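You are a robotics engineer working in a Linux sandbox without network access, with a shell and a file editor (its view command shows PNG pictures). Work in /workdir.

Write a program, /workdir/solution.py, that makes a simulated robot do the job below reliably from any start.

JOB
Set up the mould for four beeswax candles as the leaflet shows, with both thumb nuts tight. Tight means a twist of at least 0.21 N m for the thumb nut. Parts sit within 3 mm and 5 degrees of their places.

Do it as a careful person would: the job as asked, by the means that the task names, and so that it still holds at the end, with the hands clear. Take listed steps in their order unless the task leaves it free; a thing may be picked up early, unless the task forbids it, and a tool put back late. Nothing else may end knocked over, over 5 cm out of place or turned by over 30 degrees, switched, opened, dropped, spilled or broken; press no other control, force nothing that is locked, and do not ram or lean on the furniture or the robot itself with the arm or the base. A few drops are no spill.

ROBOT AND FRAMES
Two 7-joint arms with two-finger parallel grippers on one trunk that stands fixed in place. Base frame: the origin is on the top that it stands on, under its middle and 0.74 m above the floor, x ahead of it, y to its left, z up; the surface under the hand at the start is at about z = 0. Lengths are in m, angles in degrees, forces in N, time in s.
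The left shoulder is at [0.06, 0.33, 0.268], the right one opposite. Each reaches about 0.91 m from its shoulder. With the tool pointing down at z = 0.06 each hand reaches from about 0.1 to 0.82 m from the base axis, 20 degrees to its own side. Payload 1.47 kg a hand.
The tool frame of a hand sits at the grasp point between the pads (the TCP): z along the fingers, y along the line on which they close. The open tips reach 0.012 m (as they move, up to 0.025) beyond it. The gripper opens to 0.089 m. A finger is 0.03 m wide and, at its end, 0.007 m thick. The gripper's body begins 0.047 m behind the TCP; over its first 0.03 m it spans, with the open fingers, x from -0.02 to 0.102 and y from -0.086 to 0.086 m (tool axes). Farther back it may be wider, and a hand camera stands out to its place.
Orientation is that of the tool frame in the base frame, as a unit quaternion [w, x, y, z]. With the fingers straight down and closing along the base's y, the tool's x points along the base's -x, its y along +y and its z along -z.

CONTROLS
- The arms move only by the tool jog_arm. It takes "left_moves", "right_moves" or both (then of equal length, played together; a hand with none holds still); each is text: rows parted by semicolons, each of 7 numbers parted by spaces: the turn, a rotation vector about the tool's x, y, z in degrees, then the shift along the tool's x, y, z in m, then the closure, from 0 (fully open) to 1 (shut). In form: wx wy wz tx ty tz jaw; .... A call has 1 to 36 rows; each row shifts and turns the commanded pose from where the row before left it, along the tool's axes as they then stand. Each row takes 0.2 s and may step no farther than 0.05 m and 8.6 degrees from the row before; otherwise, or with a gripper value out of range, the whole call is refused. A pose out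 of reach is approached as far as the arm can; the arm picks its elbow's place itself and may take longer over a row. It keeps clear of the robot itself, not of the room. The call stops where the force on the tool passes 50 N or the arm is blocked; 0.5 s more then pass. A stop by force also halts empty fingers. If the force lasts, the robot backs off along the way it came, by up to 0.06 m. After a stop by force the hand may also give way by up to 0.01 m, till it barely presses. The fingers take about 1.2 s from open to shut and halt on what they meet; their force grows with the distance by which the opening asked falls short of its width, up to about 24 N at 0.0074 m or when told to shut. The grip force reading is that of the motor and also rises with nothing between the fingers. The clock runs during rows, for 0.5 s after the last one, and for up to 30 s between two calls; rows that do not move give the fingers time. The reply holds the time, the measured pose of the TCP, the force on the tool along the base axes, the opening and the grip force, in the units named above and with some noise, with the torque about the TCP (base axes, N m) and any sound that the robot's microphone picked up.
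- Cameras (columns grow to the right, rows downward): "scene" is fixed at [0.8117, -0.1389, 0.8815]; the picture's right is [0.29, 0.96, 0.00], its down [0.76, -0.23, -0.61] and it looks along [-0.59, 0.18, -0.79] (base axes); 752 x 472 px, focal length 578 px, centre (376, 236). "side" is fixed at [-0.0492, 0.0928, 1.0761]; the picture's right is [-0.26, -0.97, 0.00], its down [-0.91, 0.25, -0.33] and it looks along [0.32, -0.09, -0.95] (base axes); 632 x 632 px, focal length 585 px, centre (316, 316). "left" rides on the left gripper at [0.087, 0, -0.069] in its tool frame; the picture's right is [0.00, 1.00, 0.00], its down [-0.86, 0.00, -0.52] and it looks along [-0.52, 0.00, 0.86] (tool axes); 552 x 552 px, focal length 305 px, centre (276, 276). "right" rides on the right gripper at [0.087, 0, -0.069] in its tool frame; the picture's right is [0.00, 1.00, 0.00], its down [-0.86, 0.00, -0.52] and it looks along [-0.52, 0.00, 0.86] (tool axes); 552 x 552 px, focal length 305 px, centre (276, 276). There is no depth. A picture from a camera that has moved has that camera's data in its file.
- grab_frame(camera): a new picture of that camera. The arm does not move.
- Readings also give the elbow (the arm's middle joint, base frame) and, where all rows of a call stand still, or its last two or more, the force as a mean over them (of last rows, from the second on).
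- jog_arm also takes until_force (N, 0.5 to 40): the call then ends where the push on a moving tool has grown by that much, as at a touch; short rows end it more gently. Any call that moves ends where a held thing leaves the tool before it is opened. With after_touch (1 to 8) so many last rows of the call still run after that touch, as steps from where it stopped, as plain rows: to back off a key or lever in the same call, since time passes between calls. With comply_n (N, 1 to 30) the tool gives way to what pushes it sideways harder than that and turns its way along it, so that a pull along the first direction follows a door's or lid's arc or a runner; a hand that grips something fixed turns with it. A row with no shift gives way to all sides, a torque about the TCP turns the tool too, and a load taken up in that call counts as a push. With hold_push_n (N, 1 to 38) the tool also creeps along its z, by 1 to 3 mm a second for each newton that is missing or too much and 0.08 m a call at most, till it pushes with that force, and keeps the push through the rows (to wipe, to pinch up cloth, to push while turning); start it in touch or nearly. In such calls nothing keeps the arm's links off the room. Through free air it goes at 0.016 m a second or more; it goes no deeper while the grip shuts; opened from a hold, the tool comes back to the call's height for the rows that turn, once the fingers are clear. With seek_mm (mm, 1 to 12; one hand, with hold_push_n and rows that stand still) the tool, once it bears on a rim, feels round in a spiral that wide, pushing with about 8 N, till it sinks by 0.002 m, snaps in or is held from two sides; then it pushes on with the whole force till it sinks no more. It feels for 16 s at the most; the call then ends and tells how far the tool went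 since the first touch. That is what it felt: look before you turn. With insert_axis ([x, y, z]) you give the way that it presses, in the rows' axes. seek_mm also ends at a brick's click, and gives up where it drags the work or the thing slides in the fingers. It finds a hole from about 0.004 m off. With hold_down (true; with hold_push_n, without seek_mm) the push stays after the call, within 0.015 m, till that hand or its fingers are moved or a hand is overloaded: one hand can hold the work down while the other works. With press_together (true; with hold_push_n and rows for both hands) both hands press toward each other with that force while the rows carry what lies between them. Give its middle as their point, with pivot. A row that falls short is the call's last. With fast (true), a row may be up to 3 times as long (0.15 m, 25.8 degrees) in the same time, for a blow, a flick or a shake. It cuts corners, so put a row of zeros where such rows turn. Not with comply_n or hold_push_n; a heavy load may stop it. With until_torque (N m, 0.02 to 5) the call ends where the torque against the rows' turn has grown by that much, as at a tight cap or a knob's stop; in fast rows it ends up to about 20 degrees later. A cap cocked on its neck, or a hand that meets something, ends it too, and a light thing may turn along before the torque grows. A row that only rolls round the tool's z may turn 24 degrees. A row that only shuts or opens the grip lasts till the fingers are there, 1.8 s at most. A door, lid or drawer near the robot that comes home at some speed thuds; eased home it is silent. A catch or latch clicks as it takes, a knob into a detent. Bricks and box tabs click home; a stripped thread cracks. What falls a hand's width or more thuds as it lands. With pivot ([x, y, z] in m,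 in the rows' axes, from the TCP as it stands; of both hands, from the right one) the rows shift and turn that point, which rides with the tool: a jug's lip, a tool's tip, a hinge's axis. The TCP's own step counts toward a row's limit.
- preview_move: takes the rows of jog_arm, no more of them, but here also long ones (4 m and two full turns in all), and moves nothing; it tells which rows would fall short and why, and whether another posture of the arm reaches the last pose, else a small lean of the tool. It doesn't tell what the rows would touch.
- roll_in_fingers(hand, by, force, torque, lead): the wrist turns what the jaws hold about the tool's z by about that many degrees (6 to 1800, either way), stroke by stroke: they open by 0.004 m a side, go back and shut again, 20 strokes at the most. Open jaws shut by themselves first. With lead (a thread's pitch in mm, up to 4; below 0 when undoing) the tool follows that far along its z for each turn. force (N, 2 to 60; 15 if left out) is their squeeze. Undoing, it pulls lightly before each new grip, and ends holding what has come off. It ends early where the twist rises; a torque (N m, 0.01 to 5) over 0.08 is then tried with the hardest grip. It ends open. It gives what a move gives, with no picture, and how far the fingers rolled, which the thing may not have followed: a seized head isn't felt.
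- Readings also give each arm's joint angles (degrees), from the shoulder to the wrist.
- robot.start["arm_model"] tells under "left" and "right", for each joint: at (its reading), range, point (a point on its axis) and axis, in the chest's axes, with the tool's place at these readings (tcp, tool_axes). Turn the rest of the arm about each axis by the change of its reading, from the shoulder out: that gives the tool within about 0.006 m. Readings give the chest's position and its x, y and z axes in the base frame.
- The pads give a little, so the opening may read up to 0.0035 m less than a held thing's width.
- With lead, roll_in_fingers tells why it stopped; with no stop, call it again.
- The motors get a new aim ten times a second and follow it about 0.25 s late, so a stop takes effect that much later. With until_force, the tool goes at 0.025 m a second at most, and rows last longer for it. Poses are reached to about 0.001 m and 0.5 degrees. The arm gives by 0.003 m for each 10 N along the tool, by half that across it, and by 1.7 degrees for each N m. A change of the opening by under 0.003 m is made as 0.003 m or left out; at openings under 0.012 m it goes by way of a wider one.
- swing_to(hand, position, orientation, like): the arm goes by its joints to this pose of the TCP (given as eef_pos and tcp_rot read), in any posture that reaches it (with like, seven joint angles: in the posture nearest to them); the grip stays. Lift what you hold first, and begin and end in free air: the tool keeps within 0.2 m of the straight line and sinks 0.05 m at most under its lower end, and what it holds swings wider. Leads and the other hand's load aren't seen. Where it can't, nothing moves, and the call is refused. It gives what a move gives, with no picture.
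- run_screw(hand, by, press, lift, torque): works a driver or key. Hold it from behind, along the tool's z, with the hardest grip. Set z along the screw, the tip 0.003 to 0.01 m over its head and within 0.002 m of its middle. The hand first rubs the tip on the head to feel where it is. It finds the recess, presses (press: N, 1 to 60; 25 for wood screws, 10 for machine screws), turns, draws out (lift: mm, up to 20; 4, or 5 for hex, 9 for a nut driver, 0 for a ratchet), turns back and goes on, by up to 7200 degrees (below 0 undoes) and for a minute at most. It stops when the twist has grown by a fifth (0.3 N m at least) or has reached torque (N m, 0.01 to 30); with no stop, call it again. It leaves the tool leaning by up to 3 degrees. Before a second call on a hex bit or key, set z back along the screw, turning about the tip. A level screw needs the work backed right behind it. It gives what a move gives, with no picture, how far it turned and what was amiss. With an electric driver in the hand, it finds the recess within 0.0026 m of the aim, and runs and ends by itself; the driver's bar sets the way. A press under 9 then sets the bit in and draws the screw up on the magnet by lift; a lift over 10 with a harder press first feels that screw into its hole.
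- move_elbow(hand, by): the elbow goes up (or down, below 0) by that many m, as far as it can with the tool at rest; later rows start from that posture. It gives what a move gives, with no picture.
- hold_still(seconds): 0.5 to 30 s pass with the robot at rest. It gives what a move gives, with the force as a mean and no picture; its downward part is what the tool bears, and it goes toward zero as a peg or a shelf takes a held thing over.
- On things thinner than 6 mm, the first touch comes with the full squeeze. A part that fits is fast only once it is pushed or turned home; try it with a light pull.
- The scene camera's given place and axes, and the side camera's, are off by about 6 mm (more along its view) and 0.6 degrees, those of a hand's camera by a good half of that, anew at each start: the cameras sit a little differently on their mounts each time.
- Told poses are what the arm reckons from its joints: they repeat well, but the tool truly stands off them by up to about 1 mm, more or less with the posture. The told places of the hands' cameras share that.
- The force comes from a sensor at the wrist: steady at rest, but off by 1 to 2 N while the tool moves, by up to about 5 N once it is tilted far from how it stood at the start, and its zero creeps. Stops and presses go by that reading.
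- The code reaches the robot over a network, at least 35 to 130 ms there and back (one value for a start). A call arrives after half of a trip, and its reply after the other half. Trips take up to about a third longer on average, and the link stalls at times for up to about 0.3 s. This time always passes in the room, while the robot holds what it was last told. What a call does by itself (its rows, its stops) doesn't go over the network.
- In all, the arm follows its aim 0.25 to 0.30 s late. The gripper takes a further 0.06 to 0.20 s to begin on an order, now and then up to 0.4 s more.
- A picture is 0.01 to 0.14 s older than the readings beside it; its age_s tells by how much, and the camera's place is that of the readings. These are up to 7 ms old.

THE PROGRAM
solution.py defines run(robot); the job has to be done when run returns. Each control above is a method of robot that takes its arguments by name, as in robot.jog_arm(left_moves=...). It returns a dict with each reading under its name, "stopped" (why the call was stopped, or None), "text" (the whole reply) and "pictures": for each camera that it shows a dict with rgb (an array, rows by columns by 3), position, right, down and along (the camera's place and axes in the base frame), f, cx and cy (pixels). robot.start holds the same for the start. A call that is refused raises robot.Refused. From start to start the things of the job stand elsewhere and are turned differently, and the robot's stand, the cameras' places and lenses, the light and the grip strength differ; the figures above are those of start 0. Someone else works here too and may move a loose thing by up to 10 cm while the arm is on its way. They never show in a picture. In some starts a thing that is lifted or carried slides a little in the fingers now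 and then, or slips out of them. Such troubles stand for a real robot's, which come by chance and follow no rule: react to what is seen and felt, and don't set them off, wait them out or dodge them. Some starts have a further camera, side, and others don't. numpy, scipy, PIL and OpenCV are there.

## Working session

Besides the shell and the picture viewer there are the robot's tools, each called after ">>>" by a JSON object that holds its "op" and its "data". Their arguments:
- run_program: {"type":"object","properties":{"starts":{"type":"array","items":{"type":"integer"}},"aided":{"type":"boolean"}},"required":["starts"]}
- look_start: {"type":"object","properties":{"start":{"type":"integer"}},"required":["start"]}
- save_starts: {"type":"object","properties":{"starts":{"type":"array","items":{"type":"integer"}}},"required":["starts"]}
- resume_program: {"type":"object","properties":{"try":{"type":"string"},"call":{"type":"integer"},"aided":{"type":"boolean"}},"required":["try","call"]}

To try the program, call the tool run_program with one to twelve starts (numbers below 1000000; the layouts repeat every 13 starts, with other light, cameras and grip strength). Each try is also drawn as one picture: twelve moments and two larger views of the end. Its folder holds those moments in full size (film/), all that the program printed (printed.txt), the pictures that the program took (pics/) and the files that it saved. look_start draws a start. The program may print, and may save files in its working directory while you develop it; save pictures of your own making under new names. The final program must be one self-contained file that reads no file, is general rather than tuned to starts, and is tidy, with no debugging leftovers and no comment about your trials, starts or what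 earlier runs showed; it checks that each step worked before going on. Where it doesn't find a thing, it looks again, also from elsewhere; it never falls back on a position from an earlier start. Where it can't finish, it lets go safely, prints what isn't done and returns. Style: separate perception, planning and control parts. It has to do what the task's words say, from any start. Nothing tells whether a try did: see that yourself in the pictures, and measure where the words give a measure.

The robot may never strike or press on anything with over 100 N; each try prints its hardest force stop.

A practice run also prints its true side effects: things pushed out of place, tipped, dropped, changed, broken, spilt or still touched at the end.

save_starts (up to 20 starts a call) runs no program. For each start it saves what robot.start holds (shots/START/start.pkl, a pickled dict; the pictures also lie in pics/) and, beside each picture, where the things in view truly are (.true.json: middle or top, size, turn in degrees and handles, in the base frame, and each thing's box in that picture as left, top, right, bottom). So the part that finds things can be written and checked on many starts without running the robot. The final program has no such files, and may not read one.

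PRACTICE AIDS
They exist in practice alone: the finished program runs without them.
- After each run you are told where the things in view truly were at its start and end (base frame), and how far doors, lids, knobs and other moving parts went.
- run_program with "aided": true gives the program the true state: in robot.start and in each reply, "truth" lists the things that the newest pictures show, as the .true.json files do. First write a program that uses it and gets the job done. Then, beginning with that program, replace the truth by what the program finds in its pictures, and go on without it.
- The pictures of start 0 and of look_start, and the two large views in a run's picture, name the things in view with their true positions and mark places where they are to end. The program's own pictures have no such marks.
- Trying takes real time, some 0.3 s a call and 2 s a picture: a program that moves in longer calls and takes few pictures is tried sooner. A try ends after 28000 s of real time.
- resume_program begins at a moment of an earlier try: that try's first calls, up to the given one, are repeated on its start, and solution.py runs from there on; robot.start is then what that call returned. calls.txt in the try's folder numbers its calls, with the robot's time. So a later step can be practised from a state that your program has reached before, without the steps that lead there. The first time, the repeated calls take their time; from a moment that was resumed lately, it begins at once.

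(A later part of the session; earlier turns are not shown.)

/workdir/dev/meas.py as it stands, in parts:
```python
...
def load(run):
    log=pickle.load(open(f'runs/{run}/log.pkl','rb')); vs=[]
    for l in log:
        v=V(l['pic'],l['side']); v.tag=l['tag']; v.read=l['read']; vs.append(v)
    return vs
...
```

```bash
cd /workdir; ls; ls dev runs; cat dev/base3.py; cat dev/kin.py
```

```text
dev
pics
runs
shots
solution.py
start0
v
dev:
base.py
base2.py
base3.py
k1.py
k2.py
k3.py
k4.py
k5.py
k6.py
kin.py
last.sh
m1.py
m2.py
m3.py
m4.py
m5.py
m6.py
meas.py
mk.sh
model.py
mont.py
nutlib.py
t1.py
t10.py
t11.py
t12.py
t13.py
t14.py
t15.py
t16.py
t17.py
t18.py
t19.py
t2.py
t3.py
t4.py
t5.py
t6.py
t7.py
t8.py
t9.py

runs:
002_start0
003_start0
004_start0
005_start0
006_start0
007_start0
008_start0
009_start0
010_start0
011_start0
012_start0
013_start0
014_start0
015_start0
016_start0
017_start0
018_start0
019_start0
020_start0
021_start0
022_start1
022_start10
022_start11
022_start12
022_start2
022_start3
022_start4
022_start5
022_start6
022_start7
022_start8
022_start9
import numpy as np, pickle
from scipy.spatial.transform import Rotation as Rot
np.set_printoptions(precision=4,suppress=True,linewidth=200)
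def quat_to_R(q): return Rot.from_quat([q[1], q[2], q[3], q[0]]).as_matrix()
def R_to_quat(R):
    x,y,z,w = Rot.from_matrix(R).as_quat(); return [float(w),float(x),float(y),float(z)]
DOWN = np.diag([-1.0, 1.0, -1.0])
def Rz(d): return Rot.from_euler('z', d, degrees=True).as_matrix()
def Ry(d): return Rot.from_euler('y', d, degrees=True).as_matrix()
def Rx(d): return Rot.from_euler('x', d, degrees=True).as_matrix()
def Y(d): return Rz(d)@DOWN
LOG=[]
FLIP=[[0,-25,0,120,0,85,-90],[-30,-12,35,110,50,35,-80],[-65,8,80,102,100,-15,-70],[-100,22,120,108,135,-60,-60],[-110,31,128,117,155,-84,-58]]
def tip(w): return 0.012+np.sqrt(0.055**2-(w/2-0.009)**2)-0.042
def jaw_for(w): return float(np.clip(1-w/0.089,0,1))
class Arm:
    state={}
    def __init__(s, robot, side):
        s.robot=robot; s.side=side; Arm.state=robot.start; s.sync(); s.jaw=0.0 if s.w>0.085 else (1.0 if s.g('grip_force')>5 else jaw_for(s.w))
        s.K=Kin(START0,side)
    def g(s,k): return np.array(Arm.state[s.side+'_'+k],float)
    p=property(lambda s:s.g('eef_pos')); R=property(lambda s:quat_to_R(s.g('tcp_rot')))
    F=property(lambda s:s.g('contact_force')); w=property(lambda s:float(s.g('grip_width'))); q=property(lambda s:s.g('joint angles'))
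    def sync(s): s.ap,s.aR=s.p,s.R
    def rows(s,tp,tR,step,turn):
        p,R=s.ap,s.aR; rv=Rot.from_matrix(R.T@tR).as_rotvec()
        if abs(rv[2])>1.0:
            j=s.q[6]+np.degrees(rv[2])*(1 if s.side=='right' else -1)
            if abs(j)>180: rv=rv*(1-2*np.pi/np.linalg.norm(rv))
        n=max(1,int(np.ceil(max(np.linalg.norm(tp-p)/step, np.degrees(np.linalg.norm(rv))/turn)-1e-6)))
        d=(tp-p)/n; dR=Rot.from_rotvec(rv/n).as_matrix(); rows=[]
        for i in range(n):
            rows.append(list(np.degrees(rv/n))+list(R.T@d)+[s.jaw]); R=R@dR
        return rows
    def go(s,p=None,R=None,jaw=None,step=0.04,turn=8.0,still=0,dz=0,**kw):
        if jaw is not None: s.jaw=jaw
        p=(s.ap if p is None else np.array(p,float))+[0,0,dz]; R=s.aR if R is None else R
        rows=s.rows(p,R,step,turn)+[[0]*6+[s.jaw]]*still
        for i in range(0,len(rows),36):
            r=s.jog(rows[i:i+36],**kw)
            if r['stopped']:
                if 'as was asked' in r['stopped']:
                    d=(p-s.ap)/np.linalg.norm(p-s.ap); s.ap=s.ap+d*((s.p-s.ap)@d)
                else: s.sync()
                return r
        s.ap,s.aR=p,R
        if 'hold_push_n' in kw or 'out of reach' in r['text']: s.sync()
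        return r
    def swing(s,p,R,like=None):
        like=s.q if like is None else np.array(like,float)
        q,e=s.K.ik(np.array(p,float),R,like,pull=like)
        try: s.call('swing_to',hand=s.side,position=[float(v) for v in p],orientation=R_to_quat(R),like=[float(v) for v in q])
        except s.robot.Refused as x: print('REFUSED',x,q,e); return False
        s.ap,s.aR=np.array(p,float),R; return True
    def to(s,p,R,j5=155.):
        q,e=s.K.ikf(np.array(p,float),R,s.side,j5)
        try: s.call('swing_to',hand=s.side,position=[float(v) for v in p],orientation=R_to_quat(R),like=[float(v) for v in q])
        except s.robot.Refused as x: print('REFUSED',x,q,e); return False
        s.ap,s.aR=np.array(p,float),R; return True
    def toq(s,q):
        p,R,_,_=s.K.fk(np.array(q,float))
        try: s.call('swing_to',hand=s.side,position=[float(v) for v in p],orientation=R_to_quat(R),like=[float(v) for v in q])
        except s.robot.Refused as x: print('REFUSED',x,q); return False
        s.ap,s.aR=p,R; return True
    def flip(s):
        for q in FLIP: s.toq(q)
    def preview(s,poses):
        p,R=s.ap,s.aR; rows=[]
        for tp,tR in poses:
            tp=np.array(tp,float); rows.append(list(np.degrees(Rot.from_matrix(R.T@tR).as_rotvec()))+list(R.T@(tp-p))+[s.jaw]); p,R=tp,tR
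        r=s.robot.preview_move(**{s.side+'_moves':'; '.join(' '.join('%.6f'%v for v in r) for r in rows)})
        return r
    def jog(s,rows,**kw):
        txt='; '.join(' '.join('%.6f'%v for v in r) for r in rows)
        return s.call('jog_arm',**{s.side+'_moves':txt},**kw)
    def call(s,name,**kw):
        r=getattr(s.robot,name)(**kw); Arm.state=r; return r
    def grip(s,jaw):
        s.jaw=jaw; return s.jog([[0]*6+[jaw]])
    def still(s,t=0.5): return s.call('hold_still',seconds=t)
    def show(s,tag=''):
        r=Arm.state; h=s.side
        tilt=np.degrees(s.R[:2,2])
        extra={k:v for k,v in r.items() if not k.startswith(('left_','right_','chest','left j','right j')) and k not in('t','text','pictures','stopped','arm_model','truth')}
        print(f"{tag} t{r['t']} {h[0]} p{s.p*1000} tilt{tilt.round(1)} F{s.F} T{s.g('ft_torque')} w{s.w*1000:.1f} g{s.g('grip_force')} J{s.q.round().astype(int)}",(r['stopped'] or '')[:70],{k:str(v)[:300] for k,v in extra.items() if not k.startswith('stopped in')} or '')
    def snap(s,tag):
        r=s.robot.grab_frame(camera=s.side); p=r['pictures'][s.side]
        LOG.append(dict(tag=tag,side=s.side,pic=p,read={k:v for k,v in Arm.state.items() if k!='pictures'}))
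def run(robot):
    try: main(robot)
    finally: pickle.dump(LOG,open('log.pkl','wb'))
import numpy as np
from scipy.spatial.transform import Rotation as Rot
class Kin:
    def __init__(s,start,side):
        m=start['arm_model'][side]
        s.at=np.array(m['at']); s.lim=np.array(m['range']); s.pt=np.array(m['point']); s.ax=np.array(m['axis'])
        s.ax/=np.linalg.norm(s.ax,axis=1)[:,None]
        s.tcp=np.array(m['tcp']); s.R0=np.array(m['tool_axes']).T
        s.c=np.array(start['chest position'])
    def fk(s,q):
        R=np.eye(3); t=np.zeros(3); P=[];A=[]
        for i in range(7):
            P.append(R@s.pt[i]+t+s.c); A.append(R@s.ax[i])
            Ri=Rot.from_rotvec(s.ax[i]*np.radians(q[i]-s.at[i])).as_matrix()
            t=t+R@(s.pt[i]-Ri@s.pt[i]); R=R@Ri
        return R@s.tcp+t+s.c, R@s.R0, np.array(P), np.array(A)
    def ik(s,p,R,q0,it=100,pull=None):
        q=np.array(q0,float)
        for k in range(it):
            cp,cR,P,A=s.fk(q)
            e=np.r_[p-cp, 0.3*Rot.from_matrix(R@cR.T).as_rotvec()]
            J=np.vstack([np.cross(A,cp-P).T,0.3*A.T])
            Ji=J.T@np.linalg.inv(J@J.T+1e-5*np.eye(6))
            dq=np.degrees(Ji@e)
            if pull is not None and k<it-10: dq+=(np.eye(7)-Ji@J)@(0.3*(pull-q))
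            elif np.linalg.norm(e)<1e-5: break
            dq*=min(1,15/max(1e-9,np.abs(dq).max()))
            q=np.clip(q+dq,s.lim[:,0],s.lim[:,1])
        return q,np.linalg.norm(e)

    def ikf(s,p,R,side,j5=155.):
        m=1 if side=='left' else -1
        az=m*np.degrees(np.arctan2(p[1]-0.33*m,p[0]-0.06)); yaw=m*np.degrees(np.arctan2(-R[1,0],-R[0,0]))
        q=np.array([-60-az,18,70,135,j5,-45,(yaw-az+20+180)%360-180]); free=[0,1,2,3,5,6]
        for k in range(60):
            cp,cR,P,A=s.fk(q)
            e=np.r_[p-cp, 0.3*Rot.from_matrix(R@cR.T).as_rotvec()]
            if np.linalg.norm(e)<1e-5: break
            J=np.vstack([np.cross(A,cp-P).T,0.3*A.T])[:,free]
            dq=np.degrees(np.linalg.solve(J.T@J+1e-5*np.eye(6),J.T@e))
            q[free]+=dq*min(1,12/np.abs(dq).max())
        q[6]=(q[6]+180)%360-180
        return q,np.linalg.norm(e)
```

```bash
cd /workdir; cat dev/meas.py; cat dev/nutlib.py; cat dev/t19.py; cat dev/mont.py; cat dev/mk.sh dev/last.sh
```

```text
import numpy as np, cv2, pickle
from scipy.spatial.transform import Rotation as Rot
from scipy.optimize import least_squares
from scipy.ndimage import gaussian_filter1d
np.set_printoptions(precision=4,suppress=True,linewidth=200)
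class V:
    def __init__(s,pic,side=None):
        s.rgb=pic['rgb']; s.img=s.rgb.astype(np.float32); s.side=side
        R=np.column_stack([pic['right'],pic['down'],pic['along']]); u,_,vt=np.linalg.svd(R); s.R0=u@vt
        s.c0=np.array(pic['position'],float); s.f=pic['f']; s.pp=np.array([pic['cx'],pic['cy']])-0.5
    def pose(s,m): return s.R0@Rot.from_rotvec(m[:3]).as_matrix(), s.c0+s.R0@m[3:6]
    def proj(s,P,m):
        R,c=s.pose(m); Q=(P-c)@R
        return Q[:,:2]/np.maximum(Q[:,2:],1e-3)*s.f+s.pp
    def back(s,uv,z,m):
        R,c=s.pose(m); d=R@np.r_[(np.array(uv)-s.pp)/s.f,1]
        return c+d*(z-c[2])/d[2]
def ring(c,r,n=40):
    a=np.arange(n)*2*np.pi/n
    return np.c_[c[0]+r*np.cos(a),c[1]+r*np.sin(a),np.full(n,c[2])]
def line(a,b,n=20):
    t=((np.arange(n)+0.5)/n)[:,None]; return np.array(a)*(1-t)+np.array(b)*t
def place(P,x,y,yaw,z=0):
    c,s=np.cos(yaw),np.sin(yaw)
    return np.c_[x+c*P[:,0]-s*P[:,1],y+s*P[:,0]+c*P[:,1],P[:,2]+z]
def select(kind,uv):
    if kind=='hull':
        idx=cv2.convexHull((uv*16).astype(np.float32),returnPoints=False)[:,0]
        q=uv[idx]; a=np.roll(q,-1,0)-q; b=q-np.roll(q,1,0)
        a/=np.linalg.norm(a,axis=1)[:,None]+1e-9; b/=np.linalg.norm(b,axis=1)[:,None]+1e-9
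        t=a+b
    elif kind=='ring':
        idx=np.arange(len(uv)); t=np.roll(uv,-1,0)-np.roll(uv,1,0)
    else:
        idx=np.arange(len(uv)); t=np.gradient(uv,axis=0)
    t/=np.linalg.norm(t,axis=1)[:,None]+1e-9
    n=np.c_[t[:,1],-t[:,0]]
    if kind!='line' and np.sum(n*(uv[idx]-uv[idx].mean(0)))<0: n=-n
    return idx,n
def edges(v,uv,n,k,col=None):
    s=np.arange(-k-2,k+2.01,0.25); t=np.c_[-n[:,1],n[:,0]]
    pr=0
    for o in (-0.8,0,0.8):
        X=(uv[:,None]+s[None,:,None]*n[:,None]+o*t[:,None]).astype(np.float32)
        pr=pr+cv2.remap(v.img,X[...,0],X[...,1],cv2.INTER_LINEAR,borderMode=cv2.BORDER_REPLICATE)/3
    g=gaussian_filter1d(pr,2.5,axis=1,order=1)*4
    g=np.linalg.norm(g,axis=2) if col is None else np.maximum(-(g@np.array(col,np.float32)),0)
    w=g*np.exp(-0.5*(s/(k*0.9))**2); pk=np.zeros_like(g,bool); pk[:,1:-1]=(g[:,1:-1]>=g[:,:-2])&(g[:,1:-1]>g[:,2:]); w[~pk]=0; w[:,np.abs(s)>k]=0
    j=np.clip(w.argmax(1),1,len(s)-2); i=np.arange(len(uv))
    a,b,c=g[i,j-1],g[i,j],g[i,j+1]
    off=s[j]+0.25*np.clip(0.5*(a-c)/np.minimum(a-2*b+c,-1e-6),-1,1)
    ok=(w[i,j]>0)&(b>3)&(uv>4).all(1)&(uv[:,0]<547)&(uv[:,1]<495)
    return off,ok
FM=np.zeros((552,552),np.uint8)
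for poly in ([(0,552),(0,440),(50,425),(125,318),(150,318),(170,370),(135,490),(140,552)],):
    p=np.array(poly); cv2.fillPoly(FM,[p],1); p[:,0]=552-p[:,0]; cv2.fillPoly(FM,[p],1)
def fit(model,par,free,views,ks=(8,5,3,2,2),mask=FM,verbose=True):
    """model(par,view)->[(kind,P,col)], par dict"""
    par={k:np.array(v,float) for k,v in par.items()}
    def unpack(x):
        p=dict(par); i=0
        for k in free:
            n=par[k].size; p[k]=x[i:i+n].reshape(par[k].shape); i+=n
        return p
    x=np.concatenate([par[k].ravel() for k in free])
    for k in ks:
        p=unpack(x); obs=[]
        for v in views:
            cs=model(p,v); m=p[v.side]; I=[];N=[];E=[];o=0
            for kind,P,col in cs:
                uv=v.proj(P,m); 
                if np.abs(uv).max()<3000:
                    idx,n=select(kind,uv); q=uv[idx]
                    off,ok=edges(v,q,n,k,col)
                    qi=np.clip(q.astype(int),0,551); ok&=mask[qi[:,1],qi[:,0]]==0
                    I.append(idx[ok]+o);N.append(n[ok]);E.append((q+off[:,None]*n)[ok])
                o+=len(P)
            obs.append((np.concatenate(I),np.concatenate(N),np.concatenate(E)))
        def res(x):
            p=unpack(x); out=[]
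            for v,(I,N,E) in zip(views,obs):
                P=np.concatenate([c[1] for c in model(p,v)])[I]
                out.append(((v.proj(P,p[v.side])-E)*N).sum(1))
            return np.concatenate(out)
        r=least_squares(res,x,loss='cauchy',f_scale=0.15*k,x_scale=1e-3,diff_step=None,max_nfev=8)
        x=r.x
    p=unpack(x); rr=res(x)
    if verbose:
        print('n',len(rr),'med',np.median(np.abs(rr)))
        for k in free: print('  ',k,p[k]*1000)
    return p
def draw(model,p,views,out,sc=2,crop=None,cols=3):
    ims=[]
    for v in views:
        im=cv2.resize(v.rgb[...,::-1],None,fx=sc,fy=sc,interpolation=cv2.INTER_CUBIC); al=[]
        for kind,P,col in model(p,v):
            uv=v.proj(P,p[v.side])
            if np.abs(uv).max()>3000: continue
            idx,n=select(kind,uv); al.append(uv)
            for q in uv[idx]: cv2.circle(im,tuple(((q+0.5)*sc*4-2).astype(int)),3,(0,255,255),-1,cv2.LINE_AA,2)
        if crop:
            c=(np.clip(np.concatenate(al).mean(0),crop/2,552-crop/2)*sc).astype(int); h=int(crop*sc/2)
            im=im[c[1]-h:c[1]+h,c[0]-h:c[0]+h]
        ims.append(im[::-1,::-1])
    while len(ims)%cols: ims.append(ims[0]*0)
    cv2.imwrite(out,np.vstack([np.hstack(ims[i:i+cols]) for i in range(0,len(ims),cols)]))
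def load(run):
    log=pickle.load(open(f'runs/{run}/log.pkl','rb')); vs=[]
    for l in log:
        v=V(l['pic'],l['side']); v.tag=l['tag']; v.read=l['read']; vs.append(v)
    return vs
M0=np.array([[0,1,0],[-0.8560,0,-0.5170],[-0.5170,0,0.8560]]).T
def loadB(run):
    vs=load(run)
    for v in vs: v.c0=np.array(v.read[v.side+'_eef_pos'])+v.R0@M0.T@np.array([0.0867,0,-0.069])
    return vs
RED=(0.7,-0.7,0)
def plugs(p,v):
    cs=[]
    for i in range(4):
        x=(i-1.5)*0.048
        P=np.vstack([ring((x,0,0),0.0164),ring((x,0,0.0056),0.0164),ring((x,0,0.0091),0.0138)])
        cs.append(('hull',place(P,*p['pose'],p['z0']),RED))
    return cs
FOOT=np.array([0.2186,0.0237]); FY=-91.85
def fp(s,z): return np.r_[FOOT+s*np.array([np.cos(np.radians(FY)),np.sin(np.radians(FY))]),z]
def truth(robot): return robot.grab_frame(camera='left').get('truth',[])
def tr(robot):
    print('   ',[(t['name'][-4:],t['centre'],t['yaw']) for t in truth(robot) if t['name'][-3:] in('nut','pan','oot')][:4])
y0=-1.85; zg=0.110+0.0251
def stroke(L,S,deg=179,tq=0.1,back=True):
    L.go([*S,zg],Y(y0),step=0.01); L.grip(1); w=L.w
    n=int(np.ceil(deg/20)); r=L.jog([[0,0,deg/n,0,0,0.0,1]]*n,until_torque=tq); L.show('turned %.1f'%(w*1000)); L.ap=np.r_[S,zg]; L.aR=Y(y0-deg)
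    if r['stopped']: L.sync(); return True
    if back: unwind(L,S)
def unwind(L,S):
    L.grip(jaw_for(0.035)); L.go([*S,zg+0.01]); 
    deg=(y0-np.degrees(np.arctan2(-L.aR[1,0],-L.aR[0,0])))%360; n=int(np.ceil(deg/20))
    L.jog([[0,0,-deg/n,0,0,0,L.jaw]]*n); L.aR=Y(y0)
def top(L,S):
    L.go([*S,0.152]); L.grip(jaw_for(0.016)); L.go(dz=-0.02,step=0.002,until_force=2); z=L.p[2]-tip(L.w); print('top',z); L.go([*S,0.152]); L.grip(jaw_for(0.035)); return z
def main(robot):
    L=Arm(robot,'left'); R=Arm(robot,'right'); L.K=Kin(robot.start,'left'); R.K=Kin(robot.start,'right')
    print(robot.start['chest position'],L.q,R.q,L.p,R.p)
    R.flip(); L.flip()
    F=np.array([0.217,0.024])
    for A,m in ((R,-1),(L,1)):
        for yaw,z,a,b in ((-90,0.22,0.0,0.0),(-20,0.26,0.0,0.04),(50,0.19,0.02,-0.02),(-135,0.19,-0.03,0.0),(180,0.2,0.04,0.03)):
            RR=Y(yaw*m); p=np.r_[F,z]+RR[:,0]*a+RR[:,1]*b*m
            A.to(p,RR); A.snap('foot')
        A.show()
        if m==1:
            A.to([0.29,0.33,0.27],Y(180)); A.snap('board'); A.to([0.29,0.33,0.25],Y(-90)); A.snap('board')
        else:
            A.to([0.29,-0.24,0.3],Y(180)); A.snap('board'); A.to([0.29,-0.24,0.28],Y(90)); A.snap('board'); A.to([0.3,-0.4,0.3],Y(90))
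import sys,cv2,numpy as np
# mont.py out cols scale [rot] files...
out=sys.argv[1]; cols=int(sys.argv[2]); sc=float(sys.argv[3]); fs=sys.argv[4:]
rot=False
if fs[0]=='rot': rot=True; fs=fs[1:]
ims=[]
for f in fs:
    im=cv2.imread(f)
    if rot: im=im[::-1,::-1].copy()
    im=cv2.resize(im,None,fx=sc,fy=sc,interpolation=cv2.INTER_CUBIC if sc>1 else cv2.INTER_AREA)
    cv2.putText(im,f.split('/')[-1] if 'shots' not in f else f.split('/')[1]+' '+f.split('/')[-1],(3,14),0,0.5,(0,255,255),1)
    ims.append(im)
h=max(i.shape[0] for i in ims); w=max(i.shape[1] for i in ims)
rows=(len(ims)+cols-1)//cols
M=np.zeros((rows*h,cols*w,3),np.uint8)
for k,i in enumerate(ims): M[k//cols*h:k//cols*h+i.shape[0],k%cols*w:k%cols*w+i.shape[1]]=i
cv2.imwrite(out,M)
#!/bin/bash
cd /workdir; cat dev/model.py dev/kin.py dev/base3.py "$@" > solution.py
#!/bin/bash
d=$(ls -d /workdir/runs/* | tail -1); echo $d; cut -c1-${1:-230} $d/printed.txt
```

```bash
cd /workdir; ls runs/022_start1 runs/022_start1/pics shots/1 shots/1/pics; cat shots/1/pics/*scene*.true.json | head -c 3500; echo; python3 - <<'E'
import pickle
l=pickle.load(open('runs/022_start1/log.pkl','rb'))
print([(x['tag'],x['side']) for x in l]); print({k:(v if k!='rgb' else v.shape) for k,v in l[0]['pic'].items()})
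E
```

```text
runs/022_start1:
calls.txt
film
film.png
log.pkl
pics
printed.txt
solution.py

runs/022_start1/pics:
000_left.json
000_left.png
000_right.json
000_right.png
000_scene.json
000_scene.png
000_side.json
000_side.png
015_right.json
015_right.png
018_right.json
018_right.png
020_right.json
020_right.png
023_right.json
023_right.png
025_right.json
025_right.png
027_right.json
027_right.png
030_right.json
030_right.png
034_left.json
034_left.png
036_left.json
036_left.png
038_left.json
038_left.png
041_left.json
041_left.png
043_left.json
043_left.png
046_left.json
046_left.png
048_left.json
048_left.png

shots/1:
pics
start.pkl

shots/1/pics:
000_left.json
000_left.png
000_left.true.json
000_right.json
000_right.png
000_right.true.json
000_scene.json
000_scene.png
000_scene.true.json
000_side.json
000_side.png
000_side.true.json
{"time_s": 0.0, "things": [{"name": "mould foot", "centre": [0.228, 0.031, 0.063], "size": [0.26, 0.08, 0.126], "yaw": -93.0, "tilt": 0, "foot_top_z": [0.0, 0.126], "box": [291, 221, 442, 291]}, {"name": "mould tube", "centre": [0.21, -0.184, 0.048], "size": [0.04, 0.04, 0.08], "yaw": -95.0, "tilt": 0, "foot_top_z": [0.008, 0.088], "box": [224, 232, 256, 280]}, {"name": "wick pin", "centre": [0.361, -0.172, 0.065], "size": [0.015, 0.015, 0.114], "yaw": -95.0, "tilt": 1, "foot_top_z": [0.008, 0.123], "box": [230, 298, 244, 330]}, {"name": "mould tube", "centre": [0.202, -0.284, 0.048], "size": [0.04, 0.04, 0.08], "yaw": -95.0, "tilt": 0, "foot_top_z": [0.008, 0.088], "box": [164, 233, 199, 281]}, {"name": "wick pin", "centre": [0.357, -0.222, 0.065], "size": [0.015, 0.015, 0.114], "yaw": -95.0, "tilt": 1, "foot_top_z": [0.008, 0.123], "box": [195, 299, 212, 330]}, {"name": "mould tube", "centre": [0.289, -0.191, 0.048], "size": [0.04, 0.04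, 0.08], "yaw": -95.0, "tilt": 0, "foot_top_z": [0.008, 0.088], "box": [217, 269, 250, 318]}, {"name": "wick pin", "centre": [0.352, -0.271, 0.065], "size": [0.015, 0.015, 0.114], "yaw": -95.0, "tilt": 1, "foot_top_z": [0.008, 0.123], "box": [162, 299, 180, 331]}, {"name": "mould tube", "centre": [0.281, -0.29, 0.048], "size": [0.04, 0.04, 0.08], "yaw": -95.0, "tilt": 0, "foot_top_z": [0.008, 0.088], "box": [153, 270, 190, 319]}, {"name": "wick pin", "centre": [0.349, -0.321, 0.065], "size": [0.015, 0.015, 0.114], "yaw": -95.0, "tilt": 1, "foot_top_z": [0.008, 0.123], "box": [127, 299, 147, 331]}, {"name": "pouring pan", "centre": [0.338, 0.341, 0.025], "size": [0.258, 0.054, 0.017], "yaw": -83.0, "tilt": 0, "foot_top_z": [0.016, 0.033], "box": [478, 277, 636, 333]}, {"name": "wick bar", "centre": [0.267, 0.331, 0.021], "size": [0.258, 0.018, 0.01], "yaw": -83.0, "tilt": 0, "foot_top_z": [0.016, 0.026], "box": [468, 252, 611, 289]}, {"name": "thumb nut", "centre": [0.201, 0.373, 0.015], "size": [0.028, 0.028, 0.014], "yaw": -83.0, "tilt": 0, "foot_top_z": [0.008, 0.022], "box": [544, 235, 561, 249]}, {"name": "thumb nut", "centre": [0.214, 0.274, 0.015], "size": [0.028, 0.028, 0.014], "yaw": -83.0, "tilt": 0, "foot_top_z": [0.008, 0.022], "box": [493, 244, 509, 259]}, {"name": "mould leaflet", "centre": [0.579, 0.012, 0.133], "size": [0.42, 0.193, 0.265], "yaw": -82.0, "tilt": 0, "foot_top_z": [0.0, 0.265], "box": [173, 377, 579, 472]}, {"name": "mould tube board", "centre": [0.27, -0.239, 0.027], "size": [0.2, 0.22, 0.053], "yaw": -95.0, "tilt": 0, "foot_top_z": [0.0, 0.053], "box": [134, 252, 275, 361]}, {"name": "mould pan board", "centre": [0.279, 0.333, 0.008], "size": [0.28, 0.22, 0.016], "yaw": -83.0, "tilt": 0, "foot_top_z": [0.0, 0.016], "box": [446, 223, 646, 351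]}]}
[('foot', 'right'), ('foot', 'right'), ('foot', 'right'), ('foot', 'right'), ('foot', 'right'), ('board', 'right'), ('board', 'right'), ('foot', 'left'), ('foot', 'left'), ('foot', 'left'), ('foot', 'left'), ('foot', 'left'), ('board', 'left'), ('board', 'left')]
{'position': array([ 0.2177, -0.0627,  0.2886]), 'right': array([-1.0e+00,  8.0e-04,  5.5e-03]), 'down': array([0.0035, 0.8567, 0.5159]), 'along': array([-0.0043,  0.516 , -0.8566]), 'f': 305.0, 'cx': 276.0, 'cy': 276.0, 'age_s': 0.031, 'rgb': (552, 552, 3)}
```

View /workdir/start0/pics/000_scene.png

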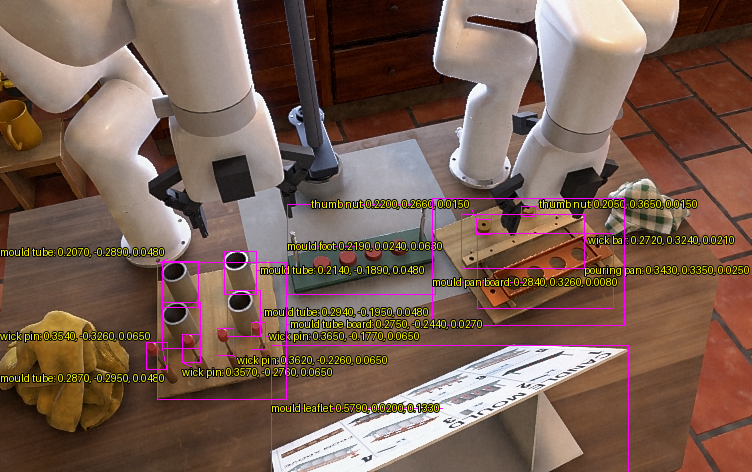

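```bash
cd /workdir; python3 dev/mont.py v/a.png 4 0.7 rot runs/022_start3/pics/0[1-4]*_{right,left}.png; python3 - <<'E'
import cv2
im=cv2.imread('/workdir/v/a.png'); print(im.shape)
E
```

```text
(1544, 1544, 3)
```

View /workdir/v/a.png

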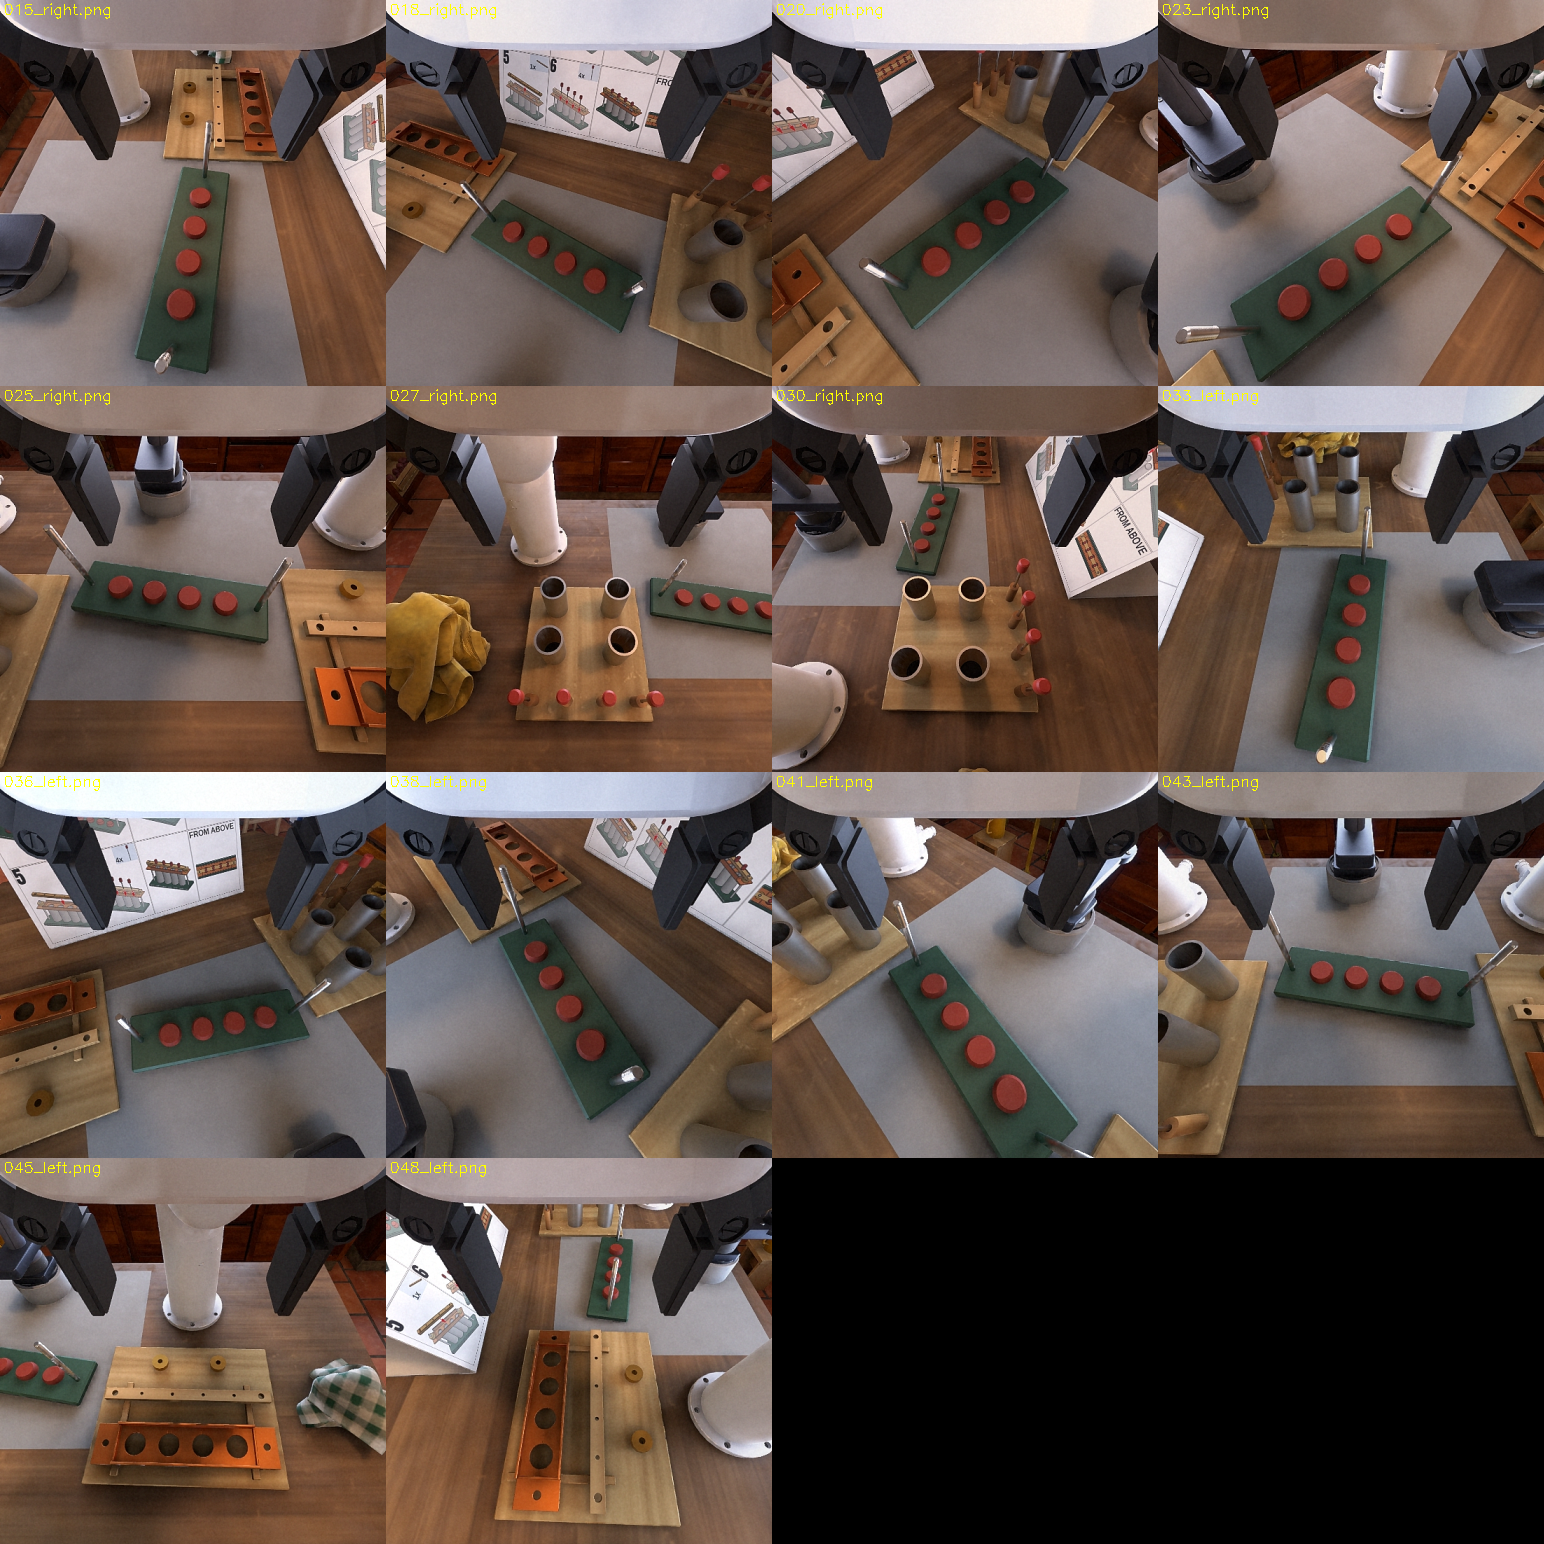

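```bash
cd /workdir; python3 - <<'E'
import pickle,cv2,numpy as np,glob
ims=[]
for r in ['008','012','013','018','021']:
    try: l=pickle.load(open(f'runs/{r}_start0/log.pkl','rb'))
    except Exception as e: print(r,e); continue
    print(r,[x['tag'] for x in l])
l=pickle.load(open('runs/005_start0/log.pkl','rb')); print([(x['tag'],x['read'][x['side']+'_grip_width']) for x in l])
E
```

```text
008 ['tube_pre', 'tube_above', 'tube_done', 'tube_pre', 'tube_above', 'tube_done', 'tube_pre', 'tube_above', 'tube_done']
012 ['tube_pre', 'tube_held', 'tube_above', 'tube_done', 'pan_pre', 'pan_pre', 'pan_grip', 'pan_held', 'pan_above', 'pan_touch']
013 ['pan_done', 'nuts', 'nut_pre', 'nut_grip', 'nut_held', 'nut_pre2', 'nut_grip2', 'nut_held2', 'nut_above', 'nut_touch']
018 ['nut_grip', 'nut_held', 'nut_pre2', 'nut_grip2', 'nut_held2', 'nut_above', 'nut_touch']
021 ['nuts_done', 'bar_pre', 'bar_pre', 'bar_grip', 'bar_held', 'bar_above', 'bar_touch', 'bar_done', 'pin_pre', 'pin_pre', 'pin_grip', 'pin_held', 'pin_above', 'pin_touch', 'pin_in', 'pin_done', 'pin_pre', 'pin_pre', 'pin_grip', 'pin_held', 'pin_above', 'pin_touch', 'pin_in', 'pin_done', 'pin_pre', 'pin_pre', 'pin_grip', 'pin_held', 'pin_above', 'pin_touch', 'pin_in', 'pin_done', 'pin_pre', 'pin_pre', 'pin_grip', 'pin_held', 'pin_above', 'pin_touch', 'pin_in', 'pin_done']
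[('jaw', 0.0888), ('jaw', 0.062), ('jaw', 0.04), ('jaw', 0.0268), ('jaw', 0.0127), ('jaw', 0.0)]
```

```bash
cd /workdir; cat > dev/tagm.py <<'E'
import pickle,cv2,numpy as np,sys
# tagm.py out cols scale run:idx ...
out,cols,sc=sys.argv[1],int(sys.argv[2]),float(sys.argv[3]); ims=[];C={}
for a in sys.argv[4:]:
    r,i=a.split(':')
    if r not in C: C[r]=pickle.load(open(f'runs/{r}/log.pkl','rb'))
    for k in i.split(','):
        x=C[r][int(k)]; im=cv2.resize(x['pic']['rgb'][::-1,::-1,::-1].copy(),None,fx=sc,fy=sc,interpolation=cv2.INTER_AREA if sc<1 else cv2.INTER_CUBIC)
        cv2.putText(im,f"{k} {x['tag']}",(3,14),0,0.5,(255,0,0),1); ims.append(im)
while len(ims)%cols: ims.append(ims[0]*0)
cv2.imwrite(out,np.vstack([np.hstack(ims[i:i+cols]) for i in range(0,len(ims),cols)]))
E
python3 dev/tagm.py v/a.png 4 0.7 012_start0:0,2,3,8 013_start0:2,4,8 021_start0:0,2,5,7,9,11,12,14,39
```

```text
(no output)
```

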